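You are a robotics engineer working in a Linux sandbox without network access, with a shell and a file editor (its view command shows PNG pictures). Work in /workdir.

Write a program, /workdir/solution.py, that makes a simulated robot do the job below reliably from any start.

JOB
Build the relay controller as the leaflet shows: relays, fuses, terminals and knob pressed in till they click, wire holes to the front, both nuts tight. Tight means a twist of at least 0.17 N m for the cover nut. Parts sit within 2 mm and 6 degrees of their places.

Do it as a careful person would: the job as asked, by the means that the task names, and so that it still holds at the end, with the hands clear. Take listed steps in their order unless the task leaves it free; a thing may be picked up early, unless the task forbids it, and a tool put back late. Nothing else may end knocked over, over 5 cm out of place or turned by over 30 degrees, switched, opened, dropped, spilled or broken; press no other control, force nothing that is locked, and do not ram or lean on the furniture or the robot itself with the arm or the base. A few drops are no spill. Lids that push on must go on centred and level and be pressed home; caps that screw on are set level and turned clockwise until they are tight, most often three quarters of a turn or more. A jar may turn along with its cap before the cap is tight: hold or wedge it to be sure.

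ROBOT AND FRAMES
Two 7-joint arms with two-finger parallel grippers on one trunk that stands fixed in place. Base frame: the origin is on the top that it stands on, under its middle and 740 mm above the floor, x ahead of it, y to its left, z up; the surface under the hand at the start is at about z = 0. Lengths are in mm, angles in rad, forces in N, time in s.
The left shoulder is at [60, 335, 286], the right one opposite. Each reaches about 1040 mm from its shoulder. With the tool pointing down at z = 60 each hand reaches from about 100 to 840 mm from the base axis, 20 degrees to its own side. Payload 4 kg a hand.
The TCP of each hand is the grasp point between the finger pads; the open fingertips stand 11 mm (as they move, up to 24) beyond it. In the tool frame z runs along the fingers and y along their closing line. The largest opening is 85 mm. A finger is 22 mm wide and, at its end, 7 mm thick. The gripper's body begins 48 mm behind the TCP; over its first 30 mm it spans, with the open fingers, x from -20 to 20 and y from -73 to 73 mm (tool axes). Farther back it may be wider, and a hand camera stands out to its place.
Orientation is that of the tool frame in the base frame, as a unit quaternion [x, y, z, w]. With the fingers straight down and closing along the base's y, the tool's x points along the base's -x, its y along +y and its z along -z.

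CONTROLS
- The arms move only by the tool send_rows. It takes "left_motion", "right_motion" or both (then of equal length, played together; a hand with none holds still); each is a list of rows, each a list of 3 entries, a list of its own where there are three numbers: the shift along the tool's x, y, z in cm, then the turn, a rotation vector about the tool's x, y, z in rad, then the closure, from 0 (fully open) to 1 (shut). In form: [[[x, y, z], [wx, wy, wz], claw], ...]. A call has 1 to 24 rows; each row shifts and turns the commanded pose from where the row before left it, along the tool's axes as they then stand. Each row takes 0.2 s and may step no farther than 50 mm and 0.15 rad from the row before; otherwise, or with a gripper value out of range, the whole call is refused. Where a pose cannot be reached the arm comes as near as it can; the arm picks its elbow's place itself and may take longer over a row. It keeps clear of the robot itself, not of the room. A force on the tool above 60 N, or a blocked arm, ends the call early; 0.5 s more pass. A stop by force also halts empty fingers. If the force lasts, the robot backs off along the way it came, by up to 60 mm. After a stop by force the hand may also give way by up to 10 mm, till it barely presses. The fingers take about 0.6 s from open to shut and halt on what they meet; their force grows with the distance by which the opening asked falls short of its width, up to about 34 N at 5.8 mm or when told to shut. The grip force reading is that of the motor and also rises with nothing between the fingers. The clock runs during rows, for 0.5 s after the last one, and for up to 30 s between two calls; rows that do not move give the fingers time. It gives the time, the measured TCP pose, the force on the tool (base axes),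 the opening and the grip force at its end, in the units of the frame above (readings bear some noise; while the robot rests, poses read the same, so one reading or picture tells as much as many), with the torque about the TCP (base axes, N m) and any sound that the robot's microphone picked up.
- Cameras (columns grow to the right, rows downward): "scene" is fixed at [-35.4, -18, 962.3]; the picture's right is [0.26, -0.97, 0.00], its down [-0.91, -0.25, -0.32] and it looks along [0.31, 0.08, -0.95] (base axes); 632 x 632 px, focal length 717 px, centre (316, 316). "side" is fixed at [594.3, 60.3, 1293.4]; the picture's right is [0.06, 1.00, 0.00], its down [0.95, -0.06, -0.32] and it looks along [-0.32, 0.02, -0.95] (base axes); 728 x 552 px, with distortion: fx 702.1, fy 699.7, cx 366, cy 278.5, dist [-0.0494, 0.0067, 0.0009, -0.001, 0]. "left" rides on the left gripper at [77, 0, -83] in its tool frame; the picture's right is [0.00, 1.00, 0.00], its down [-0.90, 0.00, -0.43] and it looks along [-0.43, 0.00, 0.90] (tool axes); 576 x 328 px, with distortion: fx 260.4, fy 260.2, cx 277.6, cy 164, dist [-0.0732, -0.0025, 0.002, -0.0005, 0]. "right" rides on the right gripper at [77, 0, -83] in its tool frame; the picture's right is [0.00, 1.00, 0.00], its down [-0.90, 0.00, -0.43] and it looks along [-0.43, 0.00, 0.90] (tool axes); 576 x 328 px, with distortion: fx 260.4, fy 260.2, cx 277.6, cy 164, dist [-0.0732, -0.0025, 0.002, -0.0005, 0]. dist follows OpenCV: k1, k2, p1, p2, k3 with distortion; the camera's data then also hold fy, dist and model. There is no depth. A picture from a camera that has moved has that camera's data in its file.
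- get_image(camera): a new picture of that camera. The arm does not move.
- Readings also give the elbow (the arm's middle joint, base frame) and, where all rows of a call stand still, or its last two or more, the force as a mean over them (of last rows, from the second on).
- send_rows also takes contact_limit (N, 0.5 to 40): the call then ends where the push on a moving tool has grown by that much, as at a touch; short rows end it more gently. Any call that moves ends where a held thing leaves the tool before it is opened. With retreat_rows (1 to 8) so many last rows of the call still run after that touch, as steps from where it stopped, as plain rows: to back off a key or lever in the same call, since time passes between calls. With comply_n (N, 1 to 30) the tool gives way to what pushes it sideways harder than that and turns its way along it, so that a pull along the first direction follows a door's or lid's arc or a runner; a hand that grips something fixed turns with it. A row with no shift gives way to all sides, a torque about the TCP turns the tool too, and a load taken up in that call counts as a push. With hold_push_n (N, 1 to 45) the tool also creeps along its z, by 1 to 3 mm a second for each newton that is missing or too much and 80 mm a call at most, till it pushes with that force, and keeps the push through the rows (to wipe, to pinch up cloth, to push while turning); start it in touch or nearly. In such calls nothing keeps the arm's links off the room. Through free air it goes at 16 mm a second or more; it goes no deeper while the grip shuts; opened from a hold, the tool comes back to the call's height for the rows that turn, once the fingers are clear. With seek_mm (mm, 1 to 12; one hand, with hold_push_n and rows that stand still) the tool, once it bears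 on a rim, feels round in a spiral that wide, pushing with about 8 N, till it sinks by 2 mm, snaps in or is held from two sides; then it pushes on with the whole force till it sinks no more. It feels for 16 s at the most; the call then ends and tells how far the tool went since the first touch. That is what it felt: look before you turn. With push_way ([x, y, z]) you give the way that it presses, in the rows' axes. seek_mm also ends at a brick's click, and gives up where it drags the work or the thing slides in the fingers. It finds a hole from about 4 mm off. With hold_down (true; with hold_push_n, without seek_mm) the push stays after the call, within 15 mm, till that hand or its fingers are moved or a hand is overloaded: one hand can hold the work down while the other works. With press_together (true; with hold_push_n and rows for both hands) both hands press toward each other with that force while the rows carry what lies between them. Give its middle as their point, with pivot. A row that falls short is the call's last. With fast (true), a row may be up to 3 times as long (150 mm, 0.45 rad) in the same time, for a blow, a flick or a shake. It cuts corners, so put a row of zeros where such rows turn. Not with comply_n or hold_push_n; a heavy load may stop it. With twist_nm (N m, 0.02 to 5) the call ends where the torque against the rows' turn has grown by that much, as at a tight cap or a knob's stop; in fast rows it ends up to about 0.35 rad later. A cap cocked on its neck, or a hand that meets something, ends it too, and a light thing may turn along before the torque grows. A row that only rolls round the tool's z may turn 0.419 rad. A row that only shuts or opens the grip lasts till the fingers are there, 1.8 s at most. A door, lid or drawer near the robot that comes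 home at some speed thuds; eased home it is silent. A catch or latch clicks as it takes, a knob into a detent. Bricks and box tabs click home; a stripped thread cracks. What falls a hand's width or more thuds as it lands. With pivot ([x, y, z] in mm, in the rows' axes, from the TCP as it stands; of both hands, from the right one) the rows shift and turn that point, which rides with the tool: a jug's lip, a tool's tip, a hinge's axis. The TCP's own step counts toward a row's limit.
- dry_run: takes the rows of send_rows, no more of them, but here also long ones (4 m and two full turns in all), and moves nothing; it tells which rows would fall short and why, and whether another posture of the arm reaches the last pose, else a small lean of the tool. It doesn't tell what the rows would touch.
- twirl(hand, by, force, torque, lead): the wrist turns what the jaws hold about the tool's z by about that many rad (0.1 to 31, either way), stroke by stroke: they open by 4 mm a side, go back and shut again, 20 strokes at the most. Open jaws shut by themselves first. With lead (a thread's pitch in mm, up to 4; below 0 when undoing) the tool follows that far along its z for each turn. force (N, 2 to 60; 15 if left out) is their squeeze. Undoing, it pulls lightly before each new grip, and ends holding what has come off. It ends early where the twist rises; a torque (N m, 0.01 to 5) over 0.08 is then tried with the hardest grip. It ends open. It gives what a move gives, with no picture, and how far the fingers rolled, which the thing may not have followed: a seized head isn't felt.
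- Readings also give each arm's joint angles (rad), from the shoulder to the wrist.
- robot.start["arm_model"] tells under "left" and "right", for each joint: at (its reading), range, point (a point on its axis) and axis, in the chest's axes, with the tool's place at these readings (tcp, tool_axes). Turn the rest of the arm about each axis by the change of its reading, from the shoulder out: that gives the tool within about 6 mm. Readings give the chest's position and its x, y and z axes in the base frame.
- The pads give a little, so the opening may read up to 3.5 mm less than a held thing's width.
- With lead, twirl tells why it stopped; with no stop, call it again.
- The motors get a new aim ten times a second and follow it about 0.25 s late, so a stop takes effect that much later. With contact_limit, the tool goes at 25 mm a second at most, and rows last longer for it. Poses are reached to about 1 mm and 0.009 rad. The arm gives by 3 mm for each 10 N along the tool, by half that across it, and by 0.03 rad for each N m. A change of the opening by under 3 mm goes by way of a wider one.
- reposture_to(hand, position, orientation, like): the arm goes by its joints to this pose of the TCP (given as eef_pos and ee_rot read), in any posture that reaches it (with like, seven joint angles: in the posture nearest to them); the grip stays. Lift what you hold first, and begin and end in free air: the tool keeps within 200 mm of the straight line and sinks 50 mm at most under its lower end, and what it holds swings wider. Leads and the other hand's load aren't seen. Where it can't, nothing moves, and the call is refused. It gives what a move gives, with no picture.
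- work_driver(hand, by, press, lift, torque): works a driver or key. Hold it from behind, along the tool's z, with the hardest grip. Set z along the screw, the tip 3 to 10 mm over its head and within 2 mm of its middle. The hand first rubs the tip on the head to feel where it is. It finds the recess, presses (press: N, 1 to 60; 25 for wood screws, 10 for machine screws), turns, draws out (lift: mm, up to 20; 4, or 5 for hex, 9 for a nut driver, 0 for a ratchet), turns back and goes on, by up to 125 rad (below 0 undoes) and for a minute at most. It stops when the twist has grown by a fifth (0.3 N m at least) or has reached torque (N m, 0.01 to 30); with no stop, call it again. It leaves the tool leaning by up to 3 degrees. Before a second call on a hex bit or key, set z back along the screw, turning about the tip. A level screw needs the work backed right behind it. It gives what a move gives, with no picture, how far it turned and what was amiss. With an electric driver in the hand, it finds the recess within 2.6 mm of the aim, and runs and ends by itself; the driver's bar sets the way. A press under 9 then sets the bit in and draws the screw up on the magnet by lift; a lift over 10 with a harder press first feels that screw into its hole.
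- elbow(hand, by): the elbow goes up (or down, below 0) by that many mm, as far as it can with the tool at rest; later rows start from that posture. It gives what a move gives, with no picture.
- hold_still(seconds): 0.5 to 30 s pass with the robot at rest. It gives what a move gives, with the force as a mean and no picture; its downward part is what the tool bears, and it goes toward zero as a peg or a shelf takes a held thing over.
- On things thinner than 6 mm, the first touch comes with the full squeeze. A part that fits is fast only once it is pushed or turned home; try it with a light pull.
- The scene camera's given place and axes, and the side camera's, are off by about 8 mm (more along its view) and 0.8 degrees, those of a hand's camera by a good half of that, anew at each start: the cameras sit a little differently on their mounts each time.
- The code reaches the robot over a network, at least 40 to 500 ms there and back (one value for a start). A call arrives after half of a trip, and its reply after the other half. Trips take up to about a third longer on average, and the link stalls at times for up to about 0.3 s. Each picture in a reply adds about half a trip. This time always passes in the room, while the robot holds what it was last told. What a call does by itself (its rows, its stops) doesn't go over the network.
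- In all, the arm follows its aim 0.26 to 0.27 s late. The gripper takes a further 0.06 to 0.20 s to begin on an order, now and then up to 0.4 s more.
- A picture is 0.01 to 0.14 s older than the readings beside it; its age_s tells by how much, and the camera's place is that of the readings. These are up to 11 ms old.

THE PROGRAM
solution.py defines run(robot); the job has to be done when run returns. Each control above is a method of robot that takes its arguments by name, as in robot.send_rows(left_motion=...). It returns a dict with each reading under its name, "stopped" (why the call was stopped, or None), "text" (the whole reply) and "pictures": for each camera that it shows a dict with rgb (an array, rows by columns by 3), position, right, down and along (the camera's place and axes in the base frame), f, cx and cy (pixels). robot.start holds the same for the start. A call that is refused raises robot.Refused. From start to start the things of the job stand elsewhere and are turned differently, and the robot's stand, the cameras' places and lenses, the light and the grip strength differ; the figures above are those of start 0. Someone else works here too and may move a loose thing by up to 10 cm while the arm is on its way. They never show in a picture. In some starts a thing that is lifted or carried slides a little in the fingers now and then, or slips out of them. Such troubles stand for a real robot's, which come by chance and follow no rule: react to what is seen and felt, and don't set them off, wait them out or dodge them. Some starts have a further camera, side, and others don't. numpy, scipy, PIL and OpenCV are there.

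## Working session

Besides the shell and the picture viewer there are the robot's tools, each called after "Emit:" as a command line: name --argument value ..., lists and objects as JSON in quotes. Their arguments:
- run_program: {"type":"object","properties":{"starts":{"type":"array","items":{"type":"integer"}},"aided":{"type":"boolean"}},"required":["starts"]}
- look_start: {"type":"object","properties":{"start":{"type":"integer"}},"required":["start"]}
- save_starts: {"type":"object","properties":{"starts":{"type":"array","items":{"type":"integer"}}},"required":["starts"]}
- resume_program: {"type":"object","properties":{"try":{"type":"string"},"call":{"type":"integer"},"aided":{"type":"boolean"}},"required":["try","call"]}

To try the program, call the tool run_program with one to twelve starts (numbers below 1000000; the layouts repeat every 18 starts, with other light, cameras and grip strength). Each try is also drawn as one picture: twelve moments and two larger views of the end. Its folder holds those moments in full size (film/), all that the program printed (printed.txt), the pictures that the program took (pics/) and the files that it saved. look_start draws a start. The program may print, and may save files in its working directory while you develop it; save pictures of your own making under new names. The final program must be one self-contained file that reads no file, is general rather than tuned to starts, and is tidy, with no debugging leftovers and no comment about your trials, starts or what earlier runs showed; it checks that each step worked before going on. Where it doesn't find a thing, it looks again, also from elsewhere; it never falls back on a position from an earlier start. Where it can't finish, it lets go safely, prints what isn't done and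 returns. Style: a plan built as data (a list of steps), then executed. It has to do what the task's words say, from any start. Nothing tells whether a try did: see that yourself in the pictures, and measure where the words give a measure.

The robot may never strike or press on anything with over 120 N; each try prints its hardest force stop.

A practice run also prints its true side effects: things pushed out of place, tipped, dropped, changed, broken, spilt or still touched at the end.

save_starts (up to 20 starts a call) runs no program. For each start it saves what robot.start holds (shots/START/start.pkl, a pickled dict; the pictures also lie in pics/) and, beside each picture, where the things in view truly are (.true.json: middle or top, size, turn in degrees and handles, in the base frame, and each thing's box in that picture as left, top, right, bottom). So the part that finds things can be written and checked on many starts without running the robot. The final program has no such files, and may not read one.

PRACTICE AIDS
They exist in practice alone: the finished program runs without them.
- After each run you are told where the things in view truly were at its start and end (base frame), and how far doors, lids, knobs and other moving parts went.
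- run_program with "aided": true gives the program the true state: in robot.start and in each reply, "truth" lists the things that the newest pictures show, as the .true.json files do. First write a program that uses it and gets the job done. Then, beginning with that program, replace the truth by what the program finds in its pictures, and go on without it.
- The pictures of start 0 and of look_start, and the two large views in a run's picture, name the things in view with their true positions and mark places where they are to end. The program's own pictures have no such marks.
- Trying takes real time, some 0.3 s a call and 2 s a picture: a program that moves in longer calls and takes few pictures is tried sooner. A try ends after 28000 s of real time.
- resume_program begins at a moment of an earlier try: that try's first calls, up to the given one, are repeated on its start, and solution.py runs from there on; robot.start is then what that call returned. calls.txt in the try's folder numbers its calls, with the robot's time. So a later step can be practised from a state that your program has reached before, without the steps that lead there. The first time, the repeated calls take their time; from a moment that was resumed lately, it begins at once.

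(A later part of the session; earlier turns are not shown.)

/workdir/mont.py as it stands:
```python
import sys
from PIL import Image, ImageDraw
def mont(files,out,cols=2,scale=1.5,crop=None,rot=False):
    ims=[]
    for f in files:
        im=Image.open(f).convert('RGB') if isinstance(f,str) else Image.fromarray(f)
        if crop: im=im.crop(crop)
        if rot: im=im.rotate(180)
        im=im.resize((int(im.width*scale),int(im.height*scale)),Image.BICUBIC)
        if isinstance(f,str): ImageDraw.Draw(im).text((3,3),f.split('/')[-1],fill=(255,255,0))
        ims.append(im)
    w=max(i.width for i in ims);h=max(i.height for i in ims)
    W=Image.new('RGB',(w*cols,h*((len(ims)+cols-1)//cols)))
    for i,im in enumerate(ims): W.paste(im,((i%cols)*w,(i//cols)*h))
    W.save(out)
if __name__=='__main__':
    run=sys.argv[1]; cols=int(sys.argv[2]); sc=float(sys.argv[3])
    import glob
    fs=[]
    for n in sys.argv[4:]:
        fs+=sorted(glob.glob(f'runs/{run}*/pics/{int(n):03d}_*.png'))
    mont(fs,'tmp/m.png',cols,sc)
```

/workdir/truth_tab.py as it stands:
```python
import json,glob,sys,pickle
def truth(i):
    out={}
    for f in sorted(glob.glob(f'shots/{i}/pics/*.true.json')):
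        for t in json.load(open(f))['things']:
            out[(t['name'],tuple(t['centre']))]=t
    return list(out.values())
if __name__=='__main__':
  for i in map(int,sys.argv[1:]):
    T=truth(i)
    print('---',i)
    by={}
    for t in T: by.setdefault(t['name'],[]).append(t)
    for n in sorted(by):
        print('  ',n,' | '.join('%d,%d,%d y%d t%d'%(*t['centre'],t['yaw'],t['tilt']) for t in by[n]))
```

```bash
cd /workdir; cat src/h_job.py src/x_debug.py lib.py
```

```text
# ---------------------------------------------------------------- the job

IN_HAND = np.array([0.01, 0.2, 0.01, 5, 0.1, 5])


class Job:
    def __init__(self, robot):
        self.robot = robot
        self.scene = Scene()
        self.hands = left, right = [Hand(robot, side, self.scene) for side in ("left", "right")]
        left.other, right.other = right, left

    # Looking

    def go(self, hand, T):
        hand.other.park()
        hand.travel(T)

    def look_from(self, hand, T):
        self.go(hand, T)
        return hand.look()

    def overview(self, hand):
        """Pictures of this hand's half of the table, from high above."""
        R = downward(np.pi / 2 * hand.outward, rad(12))
        return [self.look_from(hand, frame((x, y * hand.outward, 290), R)) for x, y in ((470, 320), (470, 90), (300, 10), (390, 200))]

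    def calibrate(self, hand):
        """Learns how the camera sits on the hand from pictures of the plate taken from all round."""
        sightings = []
        for yaw, lean in ((40, 14), (120, -12), (210, -10), (150, 12), (70, -12), (0, 12)):
            T = aimed_at(self.scene.plate[:3, 3], downward(rad(yaw) * hand.outward, rad(lean)), 215)
            if hand.strain(T) < np.inf:
                view = self.look_from(hand, T)
                plate = see_plate(view, [self.scene.plate])
                sightings += [(view, plate.pose)] if plate and plate.score > 0.55 else []
        views, poses = zip(*sightings)
        self.scene.plate = calibrate(hand.lens, views, SHAPES["plate"], poses, PLATE_TOP)
        hand.lens.doubt = 4
        log("calibrated", hand.side, len(views), ps(self.scene.plate), support(views, SHAPES["plate"], self.scene.plate), (inv(MOUNT) @ hand.lens.mount)[:3, 3], np.degrees(turn_vector(inv(MOUNT) @ hand.lens.mount)), hand.lens.offset)  # DBG

    def survey(self):
        views = []
        for hand in self.hands:
            seen = self.overview(hand)
            hand.lens.balance_on(seen)
            views += seen
        self.scene.plate = best_of(map(see_plate, views)).pose
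        self.scene.map_ground(views)
        for hand in self.hands[::-1]:
            self.calibrate(hand)
        self.scene.things = list(filter(None, (self.scene.sight_large(views, kind) for kind in ("board", "cover"))))
        self.scene.clear_ground()
        self.scene.map_ground(views)
        self.scene.things += self.scene.sight(views, SMALL)
        for thing in self.scene.things: log("seen", thing.kind, "%.2f" % thing.score, thing.middle, ps(thing.pose))  # DBG

    def side_view(self, hand, thing, R):
        """A picture of a thing from beside the pose in which it will be taken."""
        distance = 175 if thing.kind in SMALL else 250
        options = [aimed_at(thing.middle, turn(rad(yaw) * Z) @ turn(rad(roll) * R[:, 0]) @ R, distance)
                   for yaw, roll in ((60, 0), (-60, 0), (0, 22), (0, -22), (110, 0), (-110, 0))]
        heights, body = widened(self.scene.heights(), 8), hand.body()
        options = [shifted(T, max(0, 15 - clearance(heights, T, body)) * Z) for T in options]
        return self.look_from(hand, min(options, key=lambda T: hand.strain(T) + T[2, 3] / 100))

    def find_again(self, thing, views):
        """Brings a thing, and the small parts near it, up to date with new pictures."""
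        scene = self.scene
        scene.things.remove(thing)
        if thing.kind in SMALL:
            seen = scene.sight(views, [thing.kind], thing.middle, 130, 0.75)
            others = [other for other in scene.things if other.kind == thing.kind]
            seen = [new for new in seen if not any(overlap(new, other) for other in others)]
            new = min(seen, key=lambda new: norm(new.middle - thing.middle), default=None)
        else:
            new = scene.sight_large(views, thing.kind, [thing.pose])
        if not new:
            raise Trouble(f"the {thing.kind} is no longer where it was")
        log("found", new.kind, "%.2f" % new.score, ps(new.pose), "moved", new.middle - thing.middle)  # DBG
        scene.things.append(new)
        return new

    def measure_controller(self, views, shown=None):
        """Updates the plate's pose; gives that of the frame in which the shown parts fit best."""
        scene = self.scene
        guesses = [scene.plate @ level((0, 0, 0), yaw) for yaw in (-0.03, 0, 0.03)]
        T = fit(views, scene.build, match(views, scene.build, None, guesses, 7)[0][1], LYING)
        log("controller", ps(T), "%.2f" % support(views, scene.build, T))  # DBG
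        if support(views, scene.build, T) < 0.3:
            raise Trouble("the controller is not where it was")
        scene.plate = T
        return fit(views, assembly(scene.fitted, shown), T, LYING, (2, 2, 2))

    def measure_load(self, hand, view):
        """Updates how the load sits in the fingers."""
        load, tool = hand.load, shifted(view.tool, hand.lens.offset)
        views = [view.with_fingers() if load.kind in SMALL else view]
        expected = tool @ load.pose
        pivot = tool @ frame((0, 0, fingertip(hand.width) - 5))
        guesses = [pivot @ frame(R=turn(rad(pitch) * Y)) @ inv(pivot) @ expected for pitch in (0, -5, 5, -10, 10, -18, 18)]
        slack = IN_HAND if load.kind in SMALL else FREE
        colour = COLOUR_OF[load.kind]
        poses = [expected] + [T for _, T in match(views, load.shape, colour, guesses, 6, tool[:3, [0, 2]].T)[:3]]
        poses = [fit(views, load.shape, T, slack, (3, 3, 2, 2), tool[:3, :3]) for T in poses]
        scores = [score_of(views, load.shape, colour, T) for T in poses]
        best = int(np.argmax(scores + 0.04 * (np.arange(4) == 0)))
        seen = inv(tool) @ poses[best]
        log("load", np.array(scores), "shift", (seen - load.pose)[:3, 3], "turn", np.degrees(turn_vector(seen @ inv(load.pose))))  # DBG
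        distance, angle = gap(seen, load.pose)
        if scores[best] > 0.4 and (load.kind not in SMALL or distance > 1.2 or angle > rad(4)):
            load.pose = seen

    # Taking a part

    def target_site(self, step):
        poses = likenesses(step.kind, self.scene.plate @ frame(step.place))
        return Site(self.scene, step.kind, poses, (3, 2), leeway=9.5 * (step.kind == "spacer"))

    def fetch(self, step):
        """Picks up a part for this step; gives the hand that holds it."""
        scene = self.scene
        thing = max((thing for thing in scene.things if thing.kind == step.kind), key=lambda thing: thing.score + thing.pose[2, 2])
        hands, views, target = self.hands, [], self.target_site(step)
        for _ in range(4):
            choice = choose_grip(hands, thing, Site(scene, thing.kind, [thing.pose], (5, 3), thing), target)
            if not choice:
                raise Trouble(f"no grip on the {thing.kind} is free")
            hand, grip, stance = choice
            T = thing.pose @ grip.pose
            log("grip", hand.side, pt(grip.pose), "w", grip.width, "cost %.2f %.2f" % (grip.cost, stance.cost), "at", pt(T))  # DBG
            hover = shifted(T, (max(solid[:, 2].max() for solid in thing.solids()) + 50 - T[2, 3]) * Z)
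            if views and norm((hover - hand.pose)[:3, 3]) < 15 and gap(hover, hand.pose)[1] < 0.6:
                self.take(hand, thing, grip, stance)
                return hand
            hand.claw = 0.0
            if not views:
                if step.kind not in SMALL:
                    leaving = target.stance(hand, grip, thing.pose)
                    self.early_views = [self.look_from(hand, aimed_at(scene.plate[:3, 3] + 25 * Z, (leaving.pose @ grip.pose)[:3, :3], 200))]
                views = [self.side_view(hand, thing, T[:3, :3])]
            views = views[-1:] + [self.look_from(hand, hover)]
            thing, hands = self.find_again(thing, views), [hand]
        raise Trouble(f"the {step.kind} does not stay put")

    def take(self, hand, thing, grip, stance):
        T = thing.pose @ grip.pose
        above = min(14.0, SIZES[thing.kind][2]) + 4
        hand.claw = 1 - stance.opening / OPEN
        hand.aim = hand.pose
        hand.move(frame((*T[:2, 3], hand.aim[2, 3]), T[:3, :3]))
        hand.move(shifted(T, above * Z), 12, contact_limit=8)
        hand.settle(shifted(T, above * Z), 0.7)
        if not hand.shift((T[2, 3] - hand.pose[2, 3]) * Z, 5, contact_limit=6):
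            hand.shift(35 * Z)
            raise Trouble(f"the fingers met something beside the {thing.kind}")
        hand.settle(T, 0.5)
        hand.open_to(0)
        if abs(hand.width - grip.width) > 2.5:
            hand.open_to(stance.opening)
            hand.shift(35 * Z)
            raise Trouble(f"the fingers missed the {thing.kind}")
        planned = inv(grip.pose)
        hand.load = Thing(thing.kind, shifted(planned, (inv(hand.pose) @ thing.pose - planned)[:3, 3] * (1, 0, 1)))
        hand.held_width = hand.width
        self.scene.things.remove(thing)
        hand.shift(25 * Z, 8)
        hand.check_load()

    # Fitting it

    def approach(self, hand, step):
        """Brings the load to just above its guide, guided by a picture of both; gives the tool's final pose."""
        scene, load = self.scene, hand.load
        stance = self.target_site(step).stance(hand, Grip(inv(load.pose), hand.held_width, 0), hand.pose @ load.pose)
        if not stance:
            raise Trouble(f"the {step.kind} cannot be fitted the way it is held")
        goal = inv(scene.plate) @ stance.pose
        rise = step.entry - step.place[2]
        view = self.look_from(hand, shifted(scene.plate @ goal @ inv(load.pose), (rise + 22) * Z))
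        self.measure_load(hand, view)
        views = [view.without(solids_of(load.shape, shifted(view.tool, hand.lens.offset) @ load.pose), 3)]
        if step.kind not in SMALL:
            views += self.early_views
        base = self.measure_controller(views, ("board",) if step.action == "click in" else ("plate",))
        log("base", ps(base))  # DBG
        T = base @ goal @ inv(load.pose)
        hand.move(shifted(T, (rise + 22) * Z))
        hand.move(shifted(T, (rise + 3) * Z), 10)
        hand.settle(shifted(T, (rise + 3) * Z))
        return T, stance

    def short_of(self, hand, T):
        miss = hand.pose[:3, 3] - T[:3, 3]
        log("  short of the seat by", miss, "turned", np.degrees(turn_vector(hand.pose @ inv(T))))  # DBG
        return miss[2]

    def let_go(self, hand, stance):
        hand.aim = hand.pose
        hand.load = None
        hand.open_to(stance.opening)
        hand.shift(45 * Z, 12)

    def slip_on(self, hand, step):
        T, stance = self.approach(hand, step)
        for _ in range(2):
            hand.shift((T[2, 3] + stance.lift + 0.5 - hand.pose[2, 3]) * Z, 4, contact_limit=4)
            if self.short_of(hand, T) < max(stance.lift + 2, 12):
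                return self.let_go(hand, stance)
            hand.push(8, seek_mm=4)
        raise Trouble("the spacer does not find its pin")

    def lower_over_studs(self, hand, step):
        T, stance = self.approach(hand, step)
        for _ in range(4):
            hand.shift((T[2, 3] - 2 - hand.pose[2, 3]) * Z, 4, contact_limit=5)
            if self.short_of(hand, T) < 1.5:
                return self.let_go(hand, stance)
            hand.push(9, seek_mm=3)
        raise Trouble(f"the {step.kind} does not go down")

    def click_in(self, hand, step):
        T, stance = self.approach(hand, step)
        hand.shift((T[2, 3] - 3 - hand.pose[2, 3]) * Z, 3, contact_limit=4)
        if self.short_of(hand, T) > 5.5:
            hand.push(10, seek_mm=3)
            self.short_of(hand, T)
        for force in (10, 18, 28):
            hand.push(force, 8)
            self.short_of(hand, T)
        self.let_go(hand, stance)

    def screw_on(self, hand, step):
        T, stance = self.approach(hand, step)
        hand.shift((T[2, 3] - 3 - hand.pose[2, 3]) * Z, 3, contact_limit=3)
        self.short_of(hand, T)
        for _ in range(4):
            hand.reading = self.robot.twirl(hand=hand.side, by=20, force=20, torque=0.25, lead=1.5)
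            sent(hand, [], "twirl")  # DBG
            self.short_of(hand, T)
            log(hand.read("moment"))  # DBG
            if "twist" in hand.reading["text"]:
                break
        self.let_go(hand, stance)

    def carry_out(self, step):
        hand = self.fetch(step)
        getattr(self, step.action.replace(" ", "_"))(hand, step)
        self.scene.fitted += ((step.kind, step.place),)
        hand.look()


def aimed_at(point, R, distance):
    """The tool pose with this orientation whose camera has the point in its middle, so far away."""
    return frame(point - R @ (distance * MOUNT[:3, 2] + MOUNT[:3, 3]), R)


import pickle, time
np.set_printoptions(precision=2, suppress=True, linewidth=200)
LOGF, PICS, NCALL, T0 = [], [], [0], time.time()
def log(*a):
    if not LOGF: LOGF.append(open('log.txt', 'w'))
    print(*a, file=LOGF[0], flush=True)
def ps(T): return '(%.2f %.2f %.2f | yaw %.1f tilt %.1f)' % (*T[:3, 3], np.degrees(yaw_of(T)), np.degrees(tilt_of(T)))
def pt(T): return '(%.1f %.1f %.1f | yaw %.1f tilt %.1f)' % (*T[:3, 3], np.degrees(yaw_of(T[:3, :3] @ downward(0).T)), 180 - np.degrees(tilt_of(T)))
def extra(r):
    return ' / '.join(x for x in r['text'].split('\n') if x and not x.startswith(('t:', 'left_', 'right_', 'chest', 'left joints', 'right joints')))
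def sent(h, rows, options):
    NCALL[0] += 1
    e = extra(h.reading)
    log('   #%d %s t%.0f n%d %s' % (NCALL[0], h.side[0], h.reading['t'], len(rows), pt(h.pose)), 'F', h.read('contact_force'), 'w%.1f' % h.width, options or '', e[:330])
def keep(h, view):
    NCALL[0] += 1
    view.n = len(PICS)
    PICS.append(dict(side=h.side, rgb=view.rgb.astype(np.uint8), tool=view.tool, focal=view.focal, centre=view.centre, warp=view.warp, opening=view.opening,
                     mount=h.lens.mount, offset=h.lens.offset, balance=h.lens.balance, load=h.load and (h.load.kind, h.load.pose), q=h.read('joint angles'),
                     things=[(t.kind, t.pose) for t in h.scene.things], plate=h.scene.plate))
    log('   #%d %s PIC %d' % (NCALL[0], h.side[0], view.n))
def dump(job):
    for p in PICS:
        if p['rgb'].ndim == 3: p['rgb'] = cv2.imencode('.png', p['rgb'])[1]
    pickle.dump(dict(pics=PICS, lenses={h.side: vars(h.lens) for h in job.hands}, ground=job.scene.ground.astype(np.float16)), open('pics.pkl', 'wb'))
import zlib, base64, traceback
def save_state(job, i):
    S = job.scene
    d = dict(i=i, ground=S.ground.astype(np.float16), things=[(t.kind, t.pose, t.score) for t in S.things], plate=S.plate, fitted=S.fitted,
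             hands=[dict(lens=vars(h.lens), offsets=h.offsets, claw=h.claw, parked=h.parked, aim=h.aim) for h in job.hands])
    open('state_%02d.b64' % i, 'wb').write(base64.b64encode(zlib.compress(pickle.dumps(d))))
    log('STATE', i, 'call', NCALL[0], 'real %.0f' % (time.time() - T0))
def load_state(job, text):
    d = pickle.loads(zlib.decompress(base64.b64decode(text))); S = job.scene
    S.ground, S.things, S.plate = d['ground'].astype(np.float32), [Thing(*t) for t in d['things']], d['plate']
    S.fitted = tuple((s.kind, s.place) for s in PLAN[:d['i']])
    for h, e in zip(job.hands, d['hands']):
        vars(h.lens).update(e.pop('lens')); vars(h).update(e)
    return d['i']
import os,glob,pickle,sys
os.environ['OMP_NUM_THREADS']='1';os.environ['OPENBLAS_NUM_THREADS']='1'
for f in sorted(glob.glob('/workdir/src/[a-t]_*.py')): exec(compile(open(f).read(),f,'exec'))
from mont import mont
from truth_tab import truth
cv2.setNumThreads(1)
np.set_printoptions(precision=2,suppress=True,linewidth=200)
def draw(v,items,scale=3,around=None,half=50):
    im=cv2.resize(v.rgb.astype(np.uint8),None,fx=scale,fy=scale,interpolation=cv2.INTER_CUBIC)
    for sh,T in items:
        if isinstance(sh,str): sh=SHAPES[sh]
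        for p in v.edges_of(sh,T)[1]: cv2.circle(im,tuple(np.round(((p+.5)*scale-.5)*16).astype(int).tolist()),12,(255,255,0),-1,cv2.LINE_AA,4)
    if around is not None:
        u,w=(v.project(np.array(around,float))*scale).astype(int);h=half*scale
        im=np.pad(im,((h,h),(h,h),(0,0)));u=np.clip(u,0,576*scale);w=np.clip(w,0,328*scale);im=im[w:w+2*h,u:u+2*h]
    return np.ascontiguousarray(im)
def oldviews(run):
    L=pickle.load(open(f'/workdir/runs/{run}/log.pkl','rb'));lens={'left':Lens(),'right':Lens()};V=[]
    for e in L:
        if e[0]=='truth': continue
        tag,sd,r,last=e
        v=View(r['pictures'][sd],lens[sd],last[sd+'_grip_width']);v.side=sd;v.tag=tag;v.last=last;V.append(v)
    return V,lens
def ps(T): return '(%.2f %.2f %.2f | yaw %.1f tilt %.1f)'%(*T[:3,3],np.degrees(yaw_of(T)),np.degrees(tilt_of(T)))
def load(run):
    d=pickle.load(open(sorted(glob.glob(f'/workdir/runs/{run}*/pics.pkl'))[0],'rb'));lens={}
    for sd,L in d['lenses'].items(): lens[sd]=Lens();vars(lens[sd]).update(L)
    class Lazy(dict):
        def __missing__(s,i):
            p=d['pics'][i];C=p['tool']@MOUNT
            v=View(dict(rgb=cv2.imdecode(p['rgb'],1),position=C[:3,3],right=C[:3,0],down=C[:3,1],along=C[:3,2],f=p['focal'][0],fy=p['focal'][1],cx=p['centre'][0],cy=p['centre'][1],dist=p['warp']),lens[p['side']],p['opening'])
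            v.side=p['side'];v.p=p;v.n=i;s[i]=v;return v
    V=Lazy();V.n=len(d['pics']);V.ground=d['ground'].astype(np.float32)
    return V
```

```bash
cd /workdir; cat truth_tab.py mont.py t2.py; for d in runs/014*; do echo == $d; grep -E "calibrated|seen|Trace|Error|STATE" $d/log.txt | cut -c1-150; done | head -150; ls runs/014_start38
```

```text
import json,glob,sys,pickle
def truth(i):
    out={}
    for f in sorted(glob.glob(f'shots/{i}/pics/*.true.json')):
        for t in json.load(open(f))['things']:
            out[(t['name'],tuple(t['centre']))]=t
    return list(out.values())
if __name__=='__main__':
  for i in map(int,sys.argv[1:]):
    T=truth(i)
    print('---',i)
    by={}
    for t in T: by.setdefault(t['name'],[]).append(t)
    for n in sorted(by):
        print('  ',n,' | '.join('%d,%d,%d y%d t%d'%(*t['centre'],t['yaw'],t['tilt']) for t in by[n]))
import sys
from PIL import Image, ImageDraw
def mont(files,out,cols=2,scale=1.5,crop=None,rot=False):
    ims=[]
    for f in files:
        im=Image.open(f).convert('RGB') if isinstance(f,str) else Image.fromarray(f)
        if crop: im=im.crop(crop)
        if rot: im=im.rotate(180)
        im=im.resize((int(im.width*scale),int(im.height*scale)),Image.BICUBIC)
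        if isinstance(f,str): ImageDraw.Draw(im).text((3,3),f.split('/')[-1],fill=(255,255,0))
        ims.append(im)
    w=max(i.width for i in ims);h=max(i.height for i in ims)
    W=Image.new('RGB',(w*cols,h*((len(ims)+cols-1)//cols)))
    for i,im in enumerate(ims): W.paste(im,((i%cols)*w,(i//cols)*h))
    W.save(out)
if __name__=='__main__':
    run=sys.argv[1]; cols=int(sys.argv[2]); sc=float(sys.argv[3])
    import glob
    fs=[]
    for n in sys.argv[4:]:
        fs+=sorted(glob.glob(f'runs/{run}*/pics/{int(n):03d}_*.png'))
    mont(fs,'tmp/m.png',cols,sc)
from lib import *
import time
class R: start=pickle.load(open('shots/0/start.pkl','rb'))
V=load('012_start36')
S=Scene();S.ground=with_slabs(S.ground,[corners((220,-265,0),(460,400,8)),corners((260,-240,0),(440,-50,14))]);S.add_leaflet(np.array([[497,-150],[497,240],[700,240],[700,-150]],np.float32)[::-1])
S.plate=level((330,70,15.8),0)
H=[Hand(R,s,S) for s in('left','right')]
def pt(T): return '(%.1f %.1f %.1f | yaw %.1f tilt %.1f)' % (*T[:3, 3], np.degrees(yaw_of(T[:3, :3] @ downward(0).T)), 180 - np.degrees(tilt_of(T)))
def test(kind,pose,place,leeway=0):
    t=time.time();th=Thing(kind,pose);n=len(grips_of(kind));t1=time.time()
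    src=Site(S,kind,[pose],(5,3));tg=Site(S,kind,likenesses(kind,S.plate@frame(place)),(3,2),leeway=leeway);t2=time.time()
    b=choose_grip(H,th,src,tg)
    print(kind,n,'%.1f %.1f %.1f'%(t1-t,t2-t1,time.time()-t2),end=' ')
    if b:
        l=tg.stance(b[0],b[1],pose);print(b[0].side,'grip',pt(b[1].pose),'w%.0f c%.2f'%b[1][1:],'pick',pt(pose@b[1].pose),'%.2f'%b[2].cost,b[2].opening,'put',pt(l.pose@b[1].pose),'%.2f'%l.cost,l.opening,round(l.lift,1))
    else: print(None)
    S.fitted+=((kind,place),)
test('spacer',level((228,-83,8),0),(36,52,0),9)
test('spacer',level((473,72,6),1.57)@frame(R=turn(np.pi/2*Y))@frame((0,0,-6)),(36,-52,0),9)
S.fitted=S.fitted[:1]
for yw in (0,.8,1.57,2.4): test('spacer',level((180,-100,6),yw)@frame(R=turn(np.pi/2*Y))@frame((0,0,-6)),(36,-52,0),9);S.fitted=S.fitted[:1]
test('spacer',level((98,-58,0),0),(-36,62,0),9)
test('spacer',level((601,-182,0),0),(-36,-62,0),9)
test('board',frame((222,265,14),turn(.17*unit(X+Y)))@level((0,0,0),2.6),(0,0,13.6))
for (x,y),Y0 in zip(SOCKETS['relay'],(-85,-145,-205)): test('relay',level((410,Y0,14),0),(x,y,16))
test('blue fuse',level((350,-145,14),0),(36,-30,16));test('red fuse',level((350,-85,14),0),(36,0,16))
test('green terminal',level((290,-85,14),0),(-35,-26,16))
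test('green terminal',level((235,-141,15),0)@frame(R=turn(np.pi/2*Y))@frame((0,0,-13)),(-35,26,16))
test('supply terminal',level((290,-205,14),0),(35,30,16))
test('cover',level((396,285,8),2),(0,0,0));test('nut',level((222,128,8),0),(0,68,58));test('knob',level((350,-205,14),0),(0,-38,60))
== runs/014_start38
calibrated right 6 (370.54 -47.06 15.80 | yaw 48.4 tilt 0.0) 0.061980376491476 [-78.69  51.48  27.32] [ -1.85  18.27 -46.63] [0.49 1.28 0.32]
calibrated left 5 (330.22 -29.94 15.80 | yaw -0.2 tilt 0.0) 0.9080089733458153 [ 1.73 -3.15  2.19] [-0.34 -0.39  0.24] [-0.21 -0.82 -0.12]
seen board 0.57 [208.48 240.23  17.58] (209.22 240.26 13.14 | yaw -85.8 tilt 9.5)
seen cover 0.58 [396.18 184.57  36.91] (396.18 184.57 7.91 | yaw -0.2 tilt 0.0)
seen spacer 0.59 [409.77 -25.38  14.  ] (409.77 -25.38 8.00 | yaw -0.0 tilt 0.0)
seen nut 0.56 [240.01 -63.65  15.  ] (240.01 -63.65 8.00 | yaw -0.0 tilt 0.0)
seen nut 0.51 [229.37  83.21  15.  ] (229.37 83.21 8.00 | yaw 0.0 tilt 0.0)
seen spacer 0.51 [283.25  82.19  14.  ] (283.25 82.19 8.00 | yaw 0.0 tilt 0.0)
seen relay 0.50 [ 423.55 -381.49   28.5 ] (423.55 -381.49 14.00 | yaw 48.6 tilt 0.0)
seen supply terminal 0.47 [279.25 239.22  21.  ] (279.25 239.22 8.00 | yaw -83.5 tilt 0.0)
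STATE 0 call 46 real 307
== runs/014_start39
calibrated right 6 (330.12 70.31 15.80 | yaw -0.2 tilt 0.0) 0.8840848553304199 [-4.32 -0.6  -3.5 ] [-0.1  -0.17  0.73] [0.22 1.38 0.27]
calibrated left 6 (330.11 70.11 15.80 | yaw -0.0 tilt 0.0) 0.8934544803331843 [-7.45 -2.43 -2.84] [0.1  0.03 0.48] [-0.12 -0.8  -0.2 ]
seen board 0.62 [230.86 369.41  18.49] (230.85 368.95 14.01 | yaw -54.0 tilt 5.9)
seen cover 0.73 [410.12 354.71  37.25] (410.12 354.71 8.25 | yaw -24.2 tilt 0.0)
seen relay 0.86 [ 409.44 -204.53   28.5 ] (409.44 -204.53 14.00 | yaw -178.7 tilt 0.0)
seen spacer 0.77 [478.63 100.26   6.  ] (478.63 100.26 -0.00 | yaw -0.0 tilt 0.0)
seen nut 0.75 [239.96  36.23  15.  ] (239.96 36.23 8.00 | yaw 0.0 tilt 0.0)
seen spacer 0.74 [227.01 -68.36  14.  ] (227.01 -68.36 8.00 | yaw -0.0 tilt 0.0)
seen nut 0.74 [240.03 104.08  15.  ] (240.03 104.08 8.00 | yaw 0.0 tilt 0.0)
seen relay 0.73 [ 409.81 -144.33   28.5 ] (409.81 -144.33 14.00 | yaw 1.7 tilt 0.0)
seen relay 0.73 [409.72 -85.13  28.5 ] (409.72 -85.13 14.00 | yaw 0.5 tilt 0.0)
seen spacer 0.72 [207.89 -96.38   6.  ] (207.89 -96.38 -0.00 | yaw -0.0 tilt 0.0)
seen green terminal 0.69 [ 289.64 -144.61   27.  ] (289.64 -144.61 14.00 | yaw 0.5 tilt 0.0)
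seen red fuse 0.68 [349.34 -84.22  26.5 ] (349.34 -84.22 14.00 | yaw 177.8 tilt 0.0)
seen green terminal 0.68 [289.89 -84.6   27.  ] (289.89 -84.60 14.00 | yaw 0.5 tilt 0.0)
seen spacer 0.67 [162.12 240.19   6.  ] (162.12 240.19 0.00 | yaw 0.0 tilt 0.0)
seen blue fuse 0.62 [ 349.19 -144.55   26.5 ] (349.19 -144.55 14.00 | yaw 176.0 tilt 0.0)
seen knob 0.59 [ 367.61 -209.49   22.15] (367.61 -209.49 14.00 | yaw -0.0 tilt 0.0)
seen supply terminal 0.58 [ 289.39 -204.3    27.  ] (289.39 -204.30 14.00 | yaw 4.9 tilt 0.0)
seen supply terminal 0.50 [229.42 314.5   21.  ] (229.42 314.50 8.00 | yaw -74.8 tilt 0.0)
STATE 0 call 43 real 232
== runs/014_start41
calibrated right 6 (330.13 70.44 15.80 | yaw -0.2 tilt 0.0) 0.8851410914480233 [-3.59 -1.47  0.78] [-0.15 -0.58  0.43] [-0.64 -0.47  0.31]
calibrated left 6 (330.00 70.20 15.80 | yaw -0.2 tilt 0.0) 0.9106367786738429 [ 2.25 -3.2  -3.5 ] [ 0.45  0.08 -0.02] [ 0.43  0.24 -0.12]
seen board 0.61 [210.84 361.7   17.33] (211.93 361.73 12.97 | yaw 0.8 tilt 14.0)
seen cover 0.81 [424.49 282.03  37.4 ] (424.49 282.03 8.40 | yaw 5.8 tilt 0.0)
seen relay 0.88 [ 409.74 -204.46   28.5 ] (409.74 -204.46 14.00 | yaw 179.9 tilt 0.0)
seen relay 0.77 [409.84 -85.23  28.5 ] (409.84 -85.23 14.00 | yaw 0.3 tilt 0.0)
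seen nut 0.76 [240.28 104.49  15.  ] (240.28 104.49 8.00 | yaw 0.0 tilt 0.0)
seen nut 0.74 [239.94  36.66  15.  ] (239.94 36.66 8.00 | yaw -0.0 tilt 0.0)
seen red fuse 0.73 [349.62 -84.5   26.5 ] (349.62 -84.50 14.00 | yaw 176.3 tilt 0.0)
seen blue fuse 0.73 [ 353.01 -136.2    18.5 ] (350.12 -124.03 18.50 | yaw -76.6 tilt 90.0)
seen relay 0.72 [ 410.02 -144.3    28.5 ] (410.02 -144.30 14.00 | yaw 2.4 tilt 0.0)
seen spacer 0.71 [240.03 -56.29  14.  ] (240.03 -56.29 8.00 | yaw -0.0 tilt 0.0)
seen spacer 0.70 [280.48 216.45  14.  ] (280.48 216.45 8.00 | yaw 0.0 tilt 0.0)
seen green terminal 0.69 [ 289.67 -144.3    27.  ] (289.67 -144.30 14.00 | yaw 0.6 tilt 0.0)
seen spacer 0.69 [ 160.53 -102.22    6.  ] (160.53 -102.22 -0.00 | yaw -0.0 tilt 0.0)
seen spacer 0.69 [203.66 -20.47   6.  ] (203.66 -20.47 -0.00 | yaw -0.0 tilt 0.0)
seen green terminal 0.68 [290.09 -84.36  27.  ] (290.09 -84.36 14.00 | yaw 0.6 tilt 0.0)
seen supply terminal 0.64 [254.24 315.18  16.25] (253.71 302.19 16.25 | yaw -2.3 tilt 90.0)
seen knob 0.57 [ 363.69 -219.11   22.15] (363.69 -219.11 14.00 | yaw -0.0 tilt 0.0)
seen supply terminal 0.56 [ 289.77 -204.08   27.  ] (289.77 -204.08 14.00 | yaw 4.6 tilt 0.0)
seen knob 0.51 [241.87 292.03  18.4 ] (250.02 291.83 18.40 | yaw 178.6 tilt 90.0)
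STATE 0 call 43 real 206
== runs/014_start42
calibrated right 6 (330.06 -29.69 15.80 | yaw -0.2 tilt 0.0) 0.8939473251174227 [ 1.56 -0.01  0.08] [-0.09  0.1   0.33] [-0.74  0.7   0.37]
calibrated left 6 (330.24 -30.08 15.80 | yaw -0.3 tilt 0.0) 0.9034600834622697 [ 2.33 -2.35 -5.78] [-0.22 -0.03  0.73] [ 0.32 -0.64 -0.04]
seen board 0.56 [184.97 195.73  14.85] (185.33 195.42 10.38 | yaw -146.1 tilt 5.9)
seen cover 0.72 [419.06 224.96  37.8 ] (419.06 224.96 8.80 | yaw 5.0 tilt 0.0)
seen relay 0.85 [ 409.4  -304.43   28.5 ] (409.40 -304.43 14.00 | yaw 0.6 tilt 0.0)
seen relay 0.84 [ 409.38 -244.3    28.5 ] (409.38 -244.30 14.00 | yaw 0.1 tilt 0.0)
seen red fuse 0.80 [ 350.08 -184.38   26.5 ] (350.08 -184.38 14.00 | yaw -178.9 tilt 0.0)
seen relay 0.76 [ 409.76 -183.84   28.5 ] (409.76 -183.84 14.00 | yaw -0.2 tilt 0.0)
seen blue fuse 0.72 [ 349.93 -244.42   26.5 ] (349.93 -244.42 14.00 | yaw 3.0 tilt 0.0)
seen nut 0.71 [224.54 -82.33  15.  ] (224.54 -82.33 8.00 | yaw -0.0 tilt 0.0)
seen nut 0.71 [232.72  73.49  15.  ] (232.72 73.49 8.00 | yaw -0.0 tilt 0.0)
seen spacer 0.70 [180.08  81.81   6.  ] (180.08 81.81 -0.00 | yaw -0.0 tilt 0.0)
seen spacer 0.70 [ 155.33 -123.24    6.  ] (155.33 -123.24 -0.00 | yaw -0.0 tilt 0.0)
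seen spacer 0.69 [ 269.41 -392.85    6.  ] (269.41 -392.85 -0.00 | yaw -0.0 tilt 0.0)
seen green terminal 0.65 [ 290.28 -184.07   27.  ] (290.28 -184.07 14.00 | yaw 0.6 tilt 0.0)
seen spacer 0.63 [310.56 200.07  14.  ] (310.56 200.07 8.00 | yaw -0.0 tilt 0.0)
seen green terminal 0.61 [ 290.15 -243.4    28.  ] (289.36 -230.42 28.00 | yaw 3.5 tilt 90.0)
seen knob 0.59 [ 349.48 -303.96   22.15] (349.48 -303.96 14.00 | yaw -0.0 tilt 0.0)
seen supply terminal 0.56 [ 289.33 -304.23   27.  ] (289.33 -304.23 14.00 | yaw 1.9 tilt 0.0)
seen knob 0.56 [253.84 153.21  18.4 ] (261.99 153.15 18.40 | yaw 179.6 tilt 90.0)
STATE 0 call 46 real 246
== runs/014_start43
calibrated right 2 (330.32 169.73 15.80 | yaw -2.2 tilt 0.0) 0.9213450422794032 [ 3.2  -0.97 -8.03] [-0.07 -0.86  2.24] [-1.14 -0.49  0.2 ]
calibrated left 6 (330.28 169.74 15.80 | yaw -0.0 tilt 0.0) 0.8925287023350393 [3.88 5.02 6.77] [-0.22  0.08  1.02] [ 0.45  0.45 -0.07]
seen board 0.57 [249.52 426.68  21.61] (249.53 426.66 17.11 | yaw 78.5 tilt 0.3)
seen cover 0.73 [396.72 384.71  36.98] (396.72 384.71 7.98 | yaw -0.0 tilt 0.0)
seen relay 0.66 [410.67  14.75  28.5 ] (410.67 14.75 14.00 | yaw 3.2 tilt 0.0)
seen spacer 0.65 [486.36   6.38   6.  ] (486.36 6.38 -0.00 | yaw -0.0 tilt 0.0)
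seen red fuse 0.63 [350.19  14.45  26.5 ] (350.19 14.45 14.00 | yaw 1.6 tilt 0.0)
seen relay 0.60 [ 412.08 -105.83   22.5 ] (412.08 -105.83 8.00 | yaw 0.5 tilt 0.0)
seen relay 0.59 [412.02 -45.44  22.5 ] (412.02 -45.44 8.00 | yaw 1.9 tilt 0.0)
seen nut 0.54 [242.54  45.06   7.  ] (242.54 45.06 -0.00 | yaw 0.0 tilt 0.0)
seen green terminal 0.54 [289.82  15.01  21.  ] (289.82 15.01 8.00 | yaw -2.3 tilt 0.0)
seen spacer 0.52 [ 462.39 -103.75   14.  ] (462.39 -103.75 8.00 | yaw 0.0 tilt 0.0)
seen blue fuse 0.49 [349.99 -45.37  26.5 ] (349.99 -45.37 14.00 | yaw -1.1 tilt 0.0)
STATE 0 call 43 real 267
== runs/014_start44
calibrated right 4 (330.09 -29.59 15.80 | yaw -0.7 tilt 0.0) 0.8916485110674747 [ 2.46 -3.71  3.91] [ 0.02 -0.21  1.02] [ 0.98 -0.75  0.25]
calibrated left 6 (329.93 -29.99 15.80 | yaw -0.3 tilt 0.0) 0.904421526621602 [ 1.97  1.72 -2.2 ] [-0.34  0.39  0.14] [-0.58  0.43 -0.16]
seen board 0.49 [191.5  124.25  15.65] (192.30 124.49 11.23 | yaw 16.2 tilt 10.7)
seen cover 0.72 [395.83 185.14  37.57] (395.83 185.14 8.57 | yaw 0.0 tilt 0.0)
seen relay 0.78 [ 407.72 -303.97   28.5 ] (407.72 -303.97 14.00 | yaw 178.0 tilt 0.0)
seen spacer 0.72 [473.17 146.91   6.  ] (473.17 146.91 -0.00 | yaw -0.0 tilt 0.0)
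seen relay 0.68 [ 408.89 -243.94   28.5 ] (408.89 -243.94 14.00 | yaw 0.8 tilt 0.0)
seen relay 0.65 [ 409.4  -184.04   28.5 ] (409.40 -184.04 14.00 | yaw 178.4 tilt 0.0)
seen spacer 0.65 [307.36 199.9   14.  ] (307.36 199.90 8.00 | yaw -0.0 tilt 0.0)
seen nut 0.59 [240.11 -62.73  15.  ] (240.11 -62.73 8.00 | yaw 0.0 tilt 0.0)
seen nut 0.58 [239.97   5.42  15.  ] (239.97 5.42 8.00 | yaw -0.0 tilt 0.0)
seen spacer 0.57 [ 373.96 -403.25    6.  ] (373.96 -403.25 -0.00 | yaw -0.0 tilt 0.0)
seen spacer 0.55 [ 197.41 -161.02    6.  ] (197.20 -167.02 6.00 | yaw 88.0 tilt 90.0)
seen knob 0.54 [ 357.21 -287.6    22.15] (357.21 -287.60 14.00 | yaw -0.0 tilt 0.0)
seen red fuse 0.53 [ 350.24 -182.58   26.5 ] (350.24 -182.58 14.00 | yaw 4.6 tilt 0.0)
seen supply terminal 0.52 [ 287.48 -303.9    27.  ] (287.48 -303.90 14.00 | yaw 89.7 tilt 0.0)
seen green terminal 0.52 [ 289.6  -241.87   28.  ] (288.89 -228.89 28.00 | yaw 3.1 tilt 90.0)
seen blue fuse 0.52 [ 349.9  -243.56   26.5 ] (349.90 -243.56 14.00 | yaw 6.1 tilt 0.0)
seen green terminal 0.46 [ 289.9  -182.97   27.  ] (289.90 -182.97 14.00 | yaw 1.0 tilt 0.0)
STATE 0 call 46 real 271
== runs/014_start45
calibrated right 6 (330.10 -29.87 15.80 | yaw -0.1 tilt 0.0) 0.8893794982503911 [-1.74 -0.19 -6.46] [0.06 0.14 0.01] [-0.18 -0.79  0.19]
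calibrated left 6 (330.02 -30.16 15.80 | yaw 0.2 tilt 0.0) 0.9049989890417532 [ 3.42 -1.4  -3.73] [-0.47 -0.02 -0.52] [ 0.11  0.61 -0.05]
seen board 0.58 [202.68 165.46  16.44] (203.21 165.08 11.99 | yaw -127.2 tilt 8.2)
seen cover 0.79 [395.86 184.72  36.44] (395.86 184.72 7.44 | yaw 0.1 tilt 0.0)
seen relay 0.87 [ 409.44 -305.68   28.5 ] (409.44 -305.68 14.00 | yaw -179.8 tilt 0.0)
seen relay 0.86 [ 409.72 -245.14   28.5 ] (409.72 -245.14 14.00 | yaw 179.6 tilt 0.0)
seen relay 0.83 [ 409.75 -185.09   28.5 ] (409.75 -185.09 14.00 | yaw 0.7 tilt 0.0)
seen spacer 0.78 [ 479.07 -170.24    6.  ] (479.07 -170.24 -0.00 | yaw 0.0 tilt 0.0)
seen spacer 0.77 [298.08  86.83  14.  ] (298.08 86.83 8.00 | yaw -0.0 tilt 0.0)
seen spacer 0.76 [479.   156.03   6.  ] (479.00 156.03 -0.00 | yaw 0.0 tilt 0.0)
seen red fuse 0.73 [ 349.82 -185.07   26.5 ] (349.82 -185.07 14.00 | yaw 178.2 tilt 0.0)
seen nut 0.73 [240.22 -64.14  15.  ] (240.22 -64.14 8.00 | yaw -0.0 tilt 0.0)
seen nut 0.72 [240.15   3.5   15.  ] (240.15 3.50 8.00 | yaw 0.0 tilt 0.0)
seen blue fuse 0.71 [ 350.02 -245.13   26.5 ] (350.02 -245.13 14.00 | yaw 1.4 tilt 0.0)
seen green terminal 0.69 [ 290.06 -184.91   27.  ] (290.06 -184.91 14.00 | yaw 0.8 tilt 0.0)
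seen spacer 0.67 [ 207.98 -168.43    6.  ] (213.95 -169.00 6.00 | yaw 174.6 tilt 90.0)
seen supply terminal 0.64 [281.01 149.24  21.  ] (281.01 149.24 8.00 | yaw -92.4 tilt 0.0)
seen green terminal 0.64 [ 290.18 -244.34   28.  ] (289.78 -231.35 28.00 | yaw 1.8 tilt 90.0)
seen supply terminal 0.56 [ 289.65 -305.09   27.  ] (289.65 -305.09 14.00 | yaw -2.3 tilt 0.0)
seen knob 0.54 [ 365.23 -314.71   22.15] (365.23 -314.71 14.00 | yaw 0.0 tilt 0.0)
seen knob 0.46 [261.75   7.81  18.4 ] (262.25 -0.32 18.40 | yaw 93.6 tilt 90.0)
STATE 0 call 45 real 230
== runs/014_start46
calibrated right 6 (330.04 70.06 15.80 | yaw -0.2 tilt 0.0) 0.8905142528262292 [ 0.03 -0.6   1.39] [-0.61  0.28  0.3 ] [-0.35 -0.75  0.11]
calibrated left 6 (330.18 70.04 15.80 | yaw -0.6 tilt 0.0) 0.8966224143258822 [ 0.06 -3.69 -2.37] [-0.15 -0.26  0.51] [ 0.17  0.51 -0.14]
seen board 0.52 [240.29 316.65  19.88] (240.30 317.34 15.43 | yaw -85.2 tilt 8.8)
seen cover 0.62 [408.4  382.99  37.51] (408.40 382.99 8.51 | yaw -14.8 tilt 0.0)
seen relay 0.83 [ 409.54 -204.7    28.5 ] (409.54 -204.70 14.00 | yaw 1.4 tilt 0.0)
seen relay 0.81 [409.5  -85.62  28.5 ] (409.50 -85.62 14.00 | yaw -0.4 tilt 0.0)
seen relay 0.72 [ 409.47 -145.1    28.5 ] (409.47 -145.10 14.00 | yaw 1.4 tilt 0.0)
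seen red fuse 0.72 [349.43 -84.74  26.5 ] (349.43 -84.74 14.00 | yaw 176.8 tilt 0.0)
seen nut 0.66 [240.2  104.79  15.  ] (240.20 104.79 8.00 | yaw -0.0 tilt 0.0)
seen spacer 0.63 [456.25 270.01  14.  ] (450.27 270.40 14.00 | yaw -3.7 tilt 90.0)
seen nut 0.62 [220.81  55.4   15.  ] (220.81 55.40 8.00 | yaw -0.0 tilt 0.0)
calls.txt
film
film.png
log.txt
pics
pics.pkl
printed.txt
solution.py
state_00.b64
steps.pkl
```

```bash
cd /workdir; ls shots; python3 truth_tab.py 2 3 5 6 7 8 9 10; head -40 runs/014_start38/log.txt | cut -c1-200
```

```text
0
1
10
11
12
13
14
15
16
17
2
3
4
5
6
7
8
9
--- 2
   blue fuse 350,-245,24 y-90 t0
   controller board 204,240,41 y-175 t10
   controller cover 396,185,37 y-90 t0
   cover nut 229,83,15 y44 t0 | 240,-64,15 y-90 t0
   green terminal 290,-185,25 y-90 t0 | 290,-245,25 y-90 t0
   plug-in relay 410,-185,26 y-90 t0 | 410,-245,26 y-90 t0 | 410,-305,26 y-90 t0
   red fuse 350,-185,24 y-90 t0
   spacer 410,-25,14 y78 t0 | 179,-167,6 y143 t0 | 471,-342,6 y89 t90 | 283,82,14 y-28 t0
   supply terminal 290,-305,25 y-90 t0
--- 3
   blue fuse 350,-145,24 y-90 t0
   controller board 231,372,41 y-144 t6
   controller cover 410,355,37 y-114 t0
   cover nut 240,104,15 y-90 t0 | 240,36,15 y-90 t0
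   green terminal 290,-85,25 y-90 t0 | 290,-145,25 y-90 t0
   plug-in relay 410,-85,26 y-90 t0 | 410,-145,26 y-90 t0 | 410,-205,26 y-90 t0
   red fuse 350,-85,24 y-90 t0
   spacer 479,101,6 y61 t0 | 208,-97,6 y101 t0 | 162,240,6 y-68 t0 | 227,-69,14 y-176 t0
   supply terminal 290,-205,25 y-90 t0
--- 5
   blue fuse 353,-135,19 y13 t90
   controller board 204,361,39 y-89 t14
   controller cover 424,282,37 y-84 t0
   cover nut 240,104,15 y-90 t0 | 240,36,15 y-90 t0
   green terminal 290,-85,25 y-90 t0 | 290,-145,25 y-90 t0
   plug-in relay 410,-85,26 y-90 t0 | 410,-145,26 y-90 t0 | 410,-205,26 y-90 t0
   red fuse 350,-85,24 y-90 t0
   spacer 204,-21,6 y-22 t0 | 280,216,14 y-109 t0 | 240,-57,14 y84 t0 | 160,-103,6 y-73 t0
   supply terminal 290,-205,25 y-90 t0
--- 6
   blue fuse 350,-245,24 y-90 t0
   controller board 182,196,37 y125 t6
   controller cover 418,225,37 y-85 t0
   cover nut 232,73,15 y15 t0 | 224,-83,15 y118 t0
   green terminal 290,-185,25 y-90 t0 | 290,-245,25 y-90 t0
   plug-in relay 410,-185,26 y-90 t0 | 410,-245,26 y-90 t0 | 410,-305,26 y-90 t0
   red fuse 350,-185,24 y-90 t0
   spacer 310,199,14 y150 t0 | 155,-125,6 y-154 t0 | 179,81,6 y-109 t0 | 269,-395,6 y83 t0
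   supply terminal 290,-305,25 y-90 t0
--- 7
   blue fuse 350,-45,24 y-90 t0
   controller board 249,427,45 y-12 t0
   controller cover 396,385,37 y-90 t0
   cover nut 244,137,15 y1 t0 | 243,43,15 y66 t0
   green terminal 290,15,25 y-90 t0 | 290,-45,25 y-90 t0
   plug-in relay 410,15,26 y-90 t0 | 410,-45,26 y-90 t0 | 410,-105,26 y-90 t0
   red fuse 350,15,24 y-90 t0
   spacer 463,-104,14 y90 t0 | 449,-149,14 y167 t0 | 221,90,14 y61 t0 | 486,7,6 y-9 t0
   supply terminal 290,-105,25 y-90 t0
--- 8
   blue fuse 350,-245,24 y-90 t0
   controller board 187,122,37 y-74 t10
   controller cover 396,185,37 y-90 t0
   cover nut 240,4,15 y-90 t0 | 240,-64,15 y-90 t0
   green terminal 290,-185,25 y-90 t0 | 290,-245,25 y-90 t0
   plug-in relay 410,-185,26 y-90 t0 | 410,-245,26 y-90 t0 | 410,-305,26 y-90 t0
   red fuse 350,-185,24 y-90 t0
   spacer 308,199,14 y102 t0 | 474,147,6 y-26 t0 | 200,-162,6 y-26 t0 | 378,-404,6 y145 t0
   supply terminal 290,-305,25 y-90 t0
--- 9
   blue fuse 350,-245,24 y-90 t0
   controller board 200,168,39 y143 t8
   controller cover 396,185,37 y-90 t0
   cover nut 240,4,15 y-90 t0 | 240,-64,15 y-90 t0
   green terminal 290,-185,25 y-90 t0 | 290,-245,25 y-90 t0
   plug-in relay 410,-185,26 y-90 t0 | 410,-245,26 y-90 t0 | 410,-305,26 y-90 t0
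   red fuse 350,-185,24 y-90 t0
   spacer 479,-170,6 y-31 t0 | 479,156,6 y31 t0 | 208,-168,6 y-90 t90 | 298,87,14 y-124 t0
   supply terminal 290,-305,25 y-90 t0
--- 10
   blue fuse 350,-145,24 y-90 t0
   controller board 239,311,43 y-175 t8
   controller cover 406,383,37 y-104 t0
   cover nut 240,104,15 y-90 t0 | 221,54,15 y-138 t0
   green terminal 290,-85,25 y-90 t0 | 290,-145,25 y-90 t0
   plug-in relay 410,-85,26 y-90 t0 | 410,-145,26 y-90 t0 | 410,-205,26 y-90 t0
   red fuse 350,-85,24 y-90 t0
   spacer 455,269,14 y40 t0 | 208,-36,6 y90 t90 | 547,-179,6 y92 t0 | 475,-181,6 y89 t0
   supply terminal 290,-205,25 y-90 t0
   #1 r t4 n13 (330.1 -602.2 299.2 | yaw -90.0 tilt 0.2) F [ 0.6 -0.5  0.2] w85.3  
   #2 l t7 n15 (468.8 319.4 290.1 | yaw 90.2 tilt 11.8) F [0.2 0.  0. ] w85.3  
   #3 l PIC 0
   #4 l t10 n8 (470.0 90.4 290.9 | yaw 89.7 tilt 12.1) F [ 0.6 -1.  -0.2] w85.3  
   #5 l PIC 1
   #6 l t12 n7 (298.7 10.2 289.5 | yaw 89.9 tilt 12.1) F [ 0.1 -0.4  0.7] w85.3  
   #7 l PIC 2
   #8 l t15 n8 (389.8 200.1 291.0 | yaw 89.8 tilt 12.2) F [ 0.3  0.4 -0.7] w85.3  
   #9 l PIC 3
   #10 l t19 n13 (330.9 599.8 300.1 | yaw 90.2 tilt 0.2) F [ 0.3 -0.5 -0.4] w85.3  
   #11 r t21 n10 (470.3 -318.1 290.9 | yaw -90.0 tilt 11.9) F [ 0.5 -0.1  0.1] w85.3  
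   #12 r PIC 4
   #13 r t24 n8 (468.6 -87.9 287.5 | yaw -90.0 tilt 11.8) F [-0.8  0.5 -0.8] w85.3  
   #14 r PIC 5
   #15 r t26 n7 (298.1 -13.4 291.1 | yaw -90.0 tilt 11.9) F [0.5 0.1 0.4] w85.3  
   #16 r PIC 6
   #17 r t29 n8 (392.7 -198.1 289.7 | yaw -90.0 tilt 12.5) F [0.4 0.7 0. ] w85.3  
   #18 r PIC 7
   #19 r t40 n9 (338.8 -38.8 125.8 | yaw -39.9 tilt 13.8) F [ 0.3  0.6 -0.3] w85.3  
   #20 r PIC 8
   #21 r t43 n15 (343.5 -23.6 128.2 | yaw -69.4 tilt 4.7) F [-0.3 -0.4  0. ] w85.3  right hand out of reach, approached as far as the arm can: row 7 (row 7: joint 1 at its end (1 is at the shoulder); 
   #22 r t45 n7 (344.0 -25.1 320.4 | yaw -69.4 tilt 4.9) F [ 0.2  0.9 -0.7] w85.3  
   #23 r t52 n0 (348.5 2.6 319.9 | yaw -120.0 tilt 12.2) F [-0.2 -0.7 -0.6] w85.3 reposture 
   #24 r t54 n7 (350.1 3.2 123.7 | yaw -120.1 tilt 11.9) F [-0.1  0.5  0.3] w85.3  
   #25 r PIC 9
   #26 r t57 n14 (358.7 -46.7 121.1 | yaw 149.9 tilt 10.2) F [ 0.9 -0.4 -0.6] w85.3  
   #27 r PIC 10
   #28 r t61 n12 (323.0 -34.3 128.8 | yaw -149.8 tilt 12.1) F [ 0.3 -0.2 -0.2] w85.3  
   #29 r PIC 11
   #30 r t65 n15 (315.8 6.2 122.6 | yaw -69.8 tilt 11.8) F [ 0.2 -0.5 -0.4] w85.3  
   #31 r PIC 12
   #32 r t69 n14 (338.1 -30.8 127.3 | yaw -0.1 tilt 11.8) F [ 0.3  0.7 -0.3] w85.3  
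   #33 r PIC 13
calibrated right 6 (370.54 -47.06 15.80 | yaw 48.4 tilt 0.0) 0.061980376491476 [-78.69  51.48  27.32] [ -1.85  18.27 -46.63] [0.49 1.28 0.32]
   #34 r t74 n17 (330.3 -599.1 301.2 | yaw -90.0 tilt 0.2) F [ 1.  -0.3 -0.8] w85.3  
   #35 l t79 n19 (378.4 -39.9 126.4 | yaw 40.0 tilt 13.8) F [ 0.5 -0.5  0.3] w85.3  
   #36 l PIC 14
   #37 l t83 n15 (390.2 -79.8 122.4 | yaw 120.2 tilt 12.1) F [-0.7  0.2 -0.2] w85.3  
   #38 l PIC 15
   #39 l t86 n14 (400.3 -29.8 121.8 | yaw -150.0 tilt 10.0) F [0.  0.1 0.5] w85.3  
```

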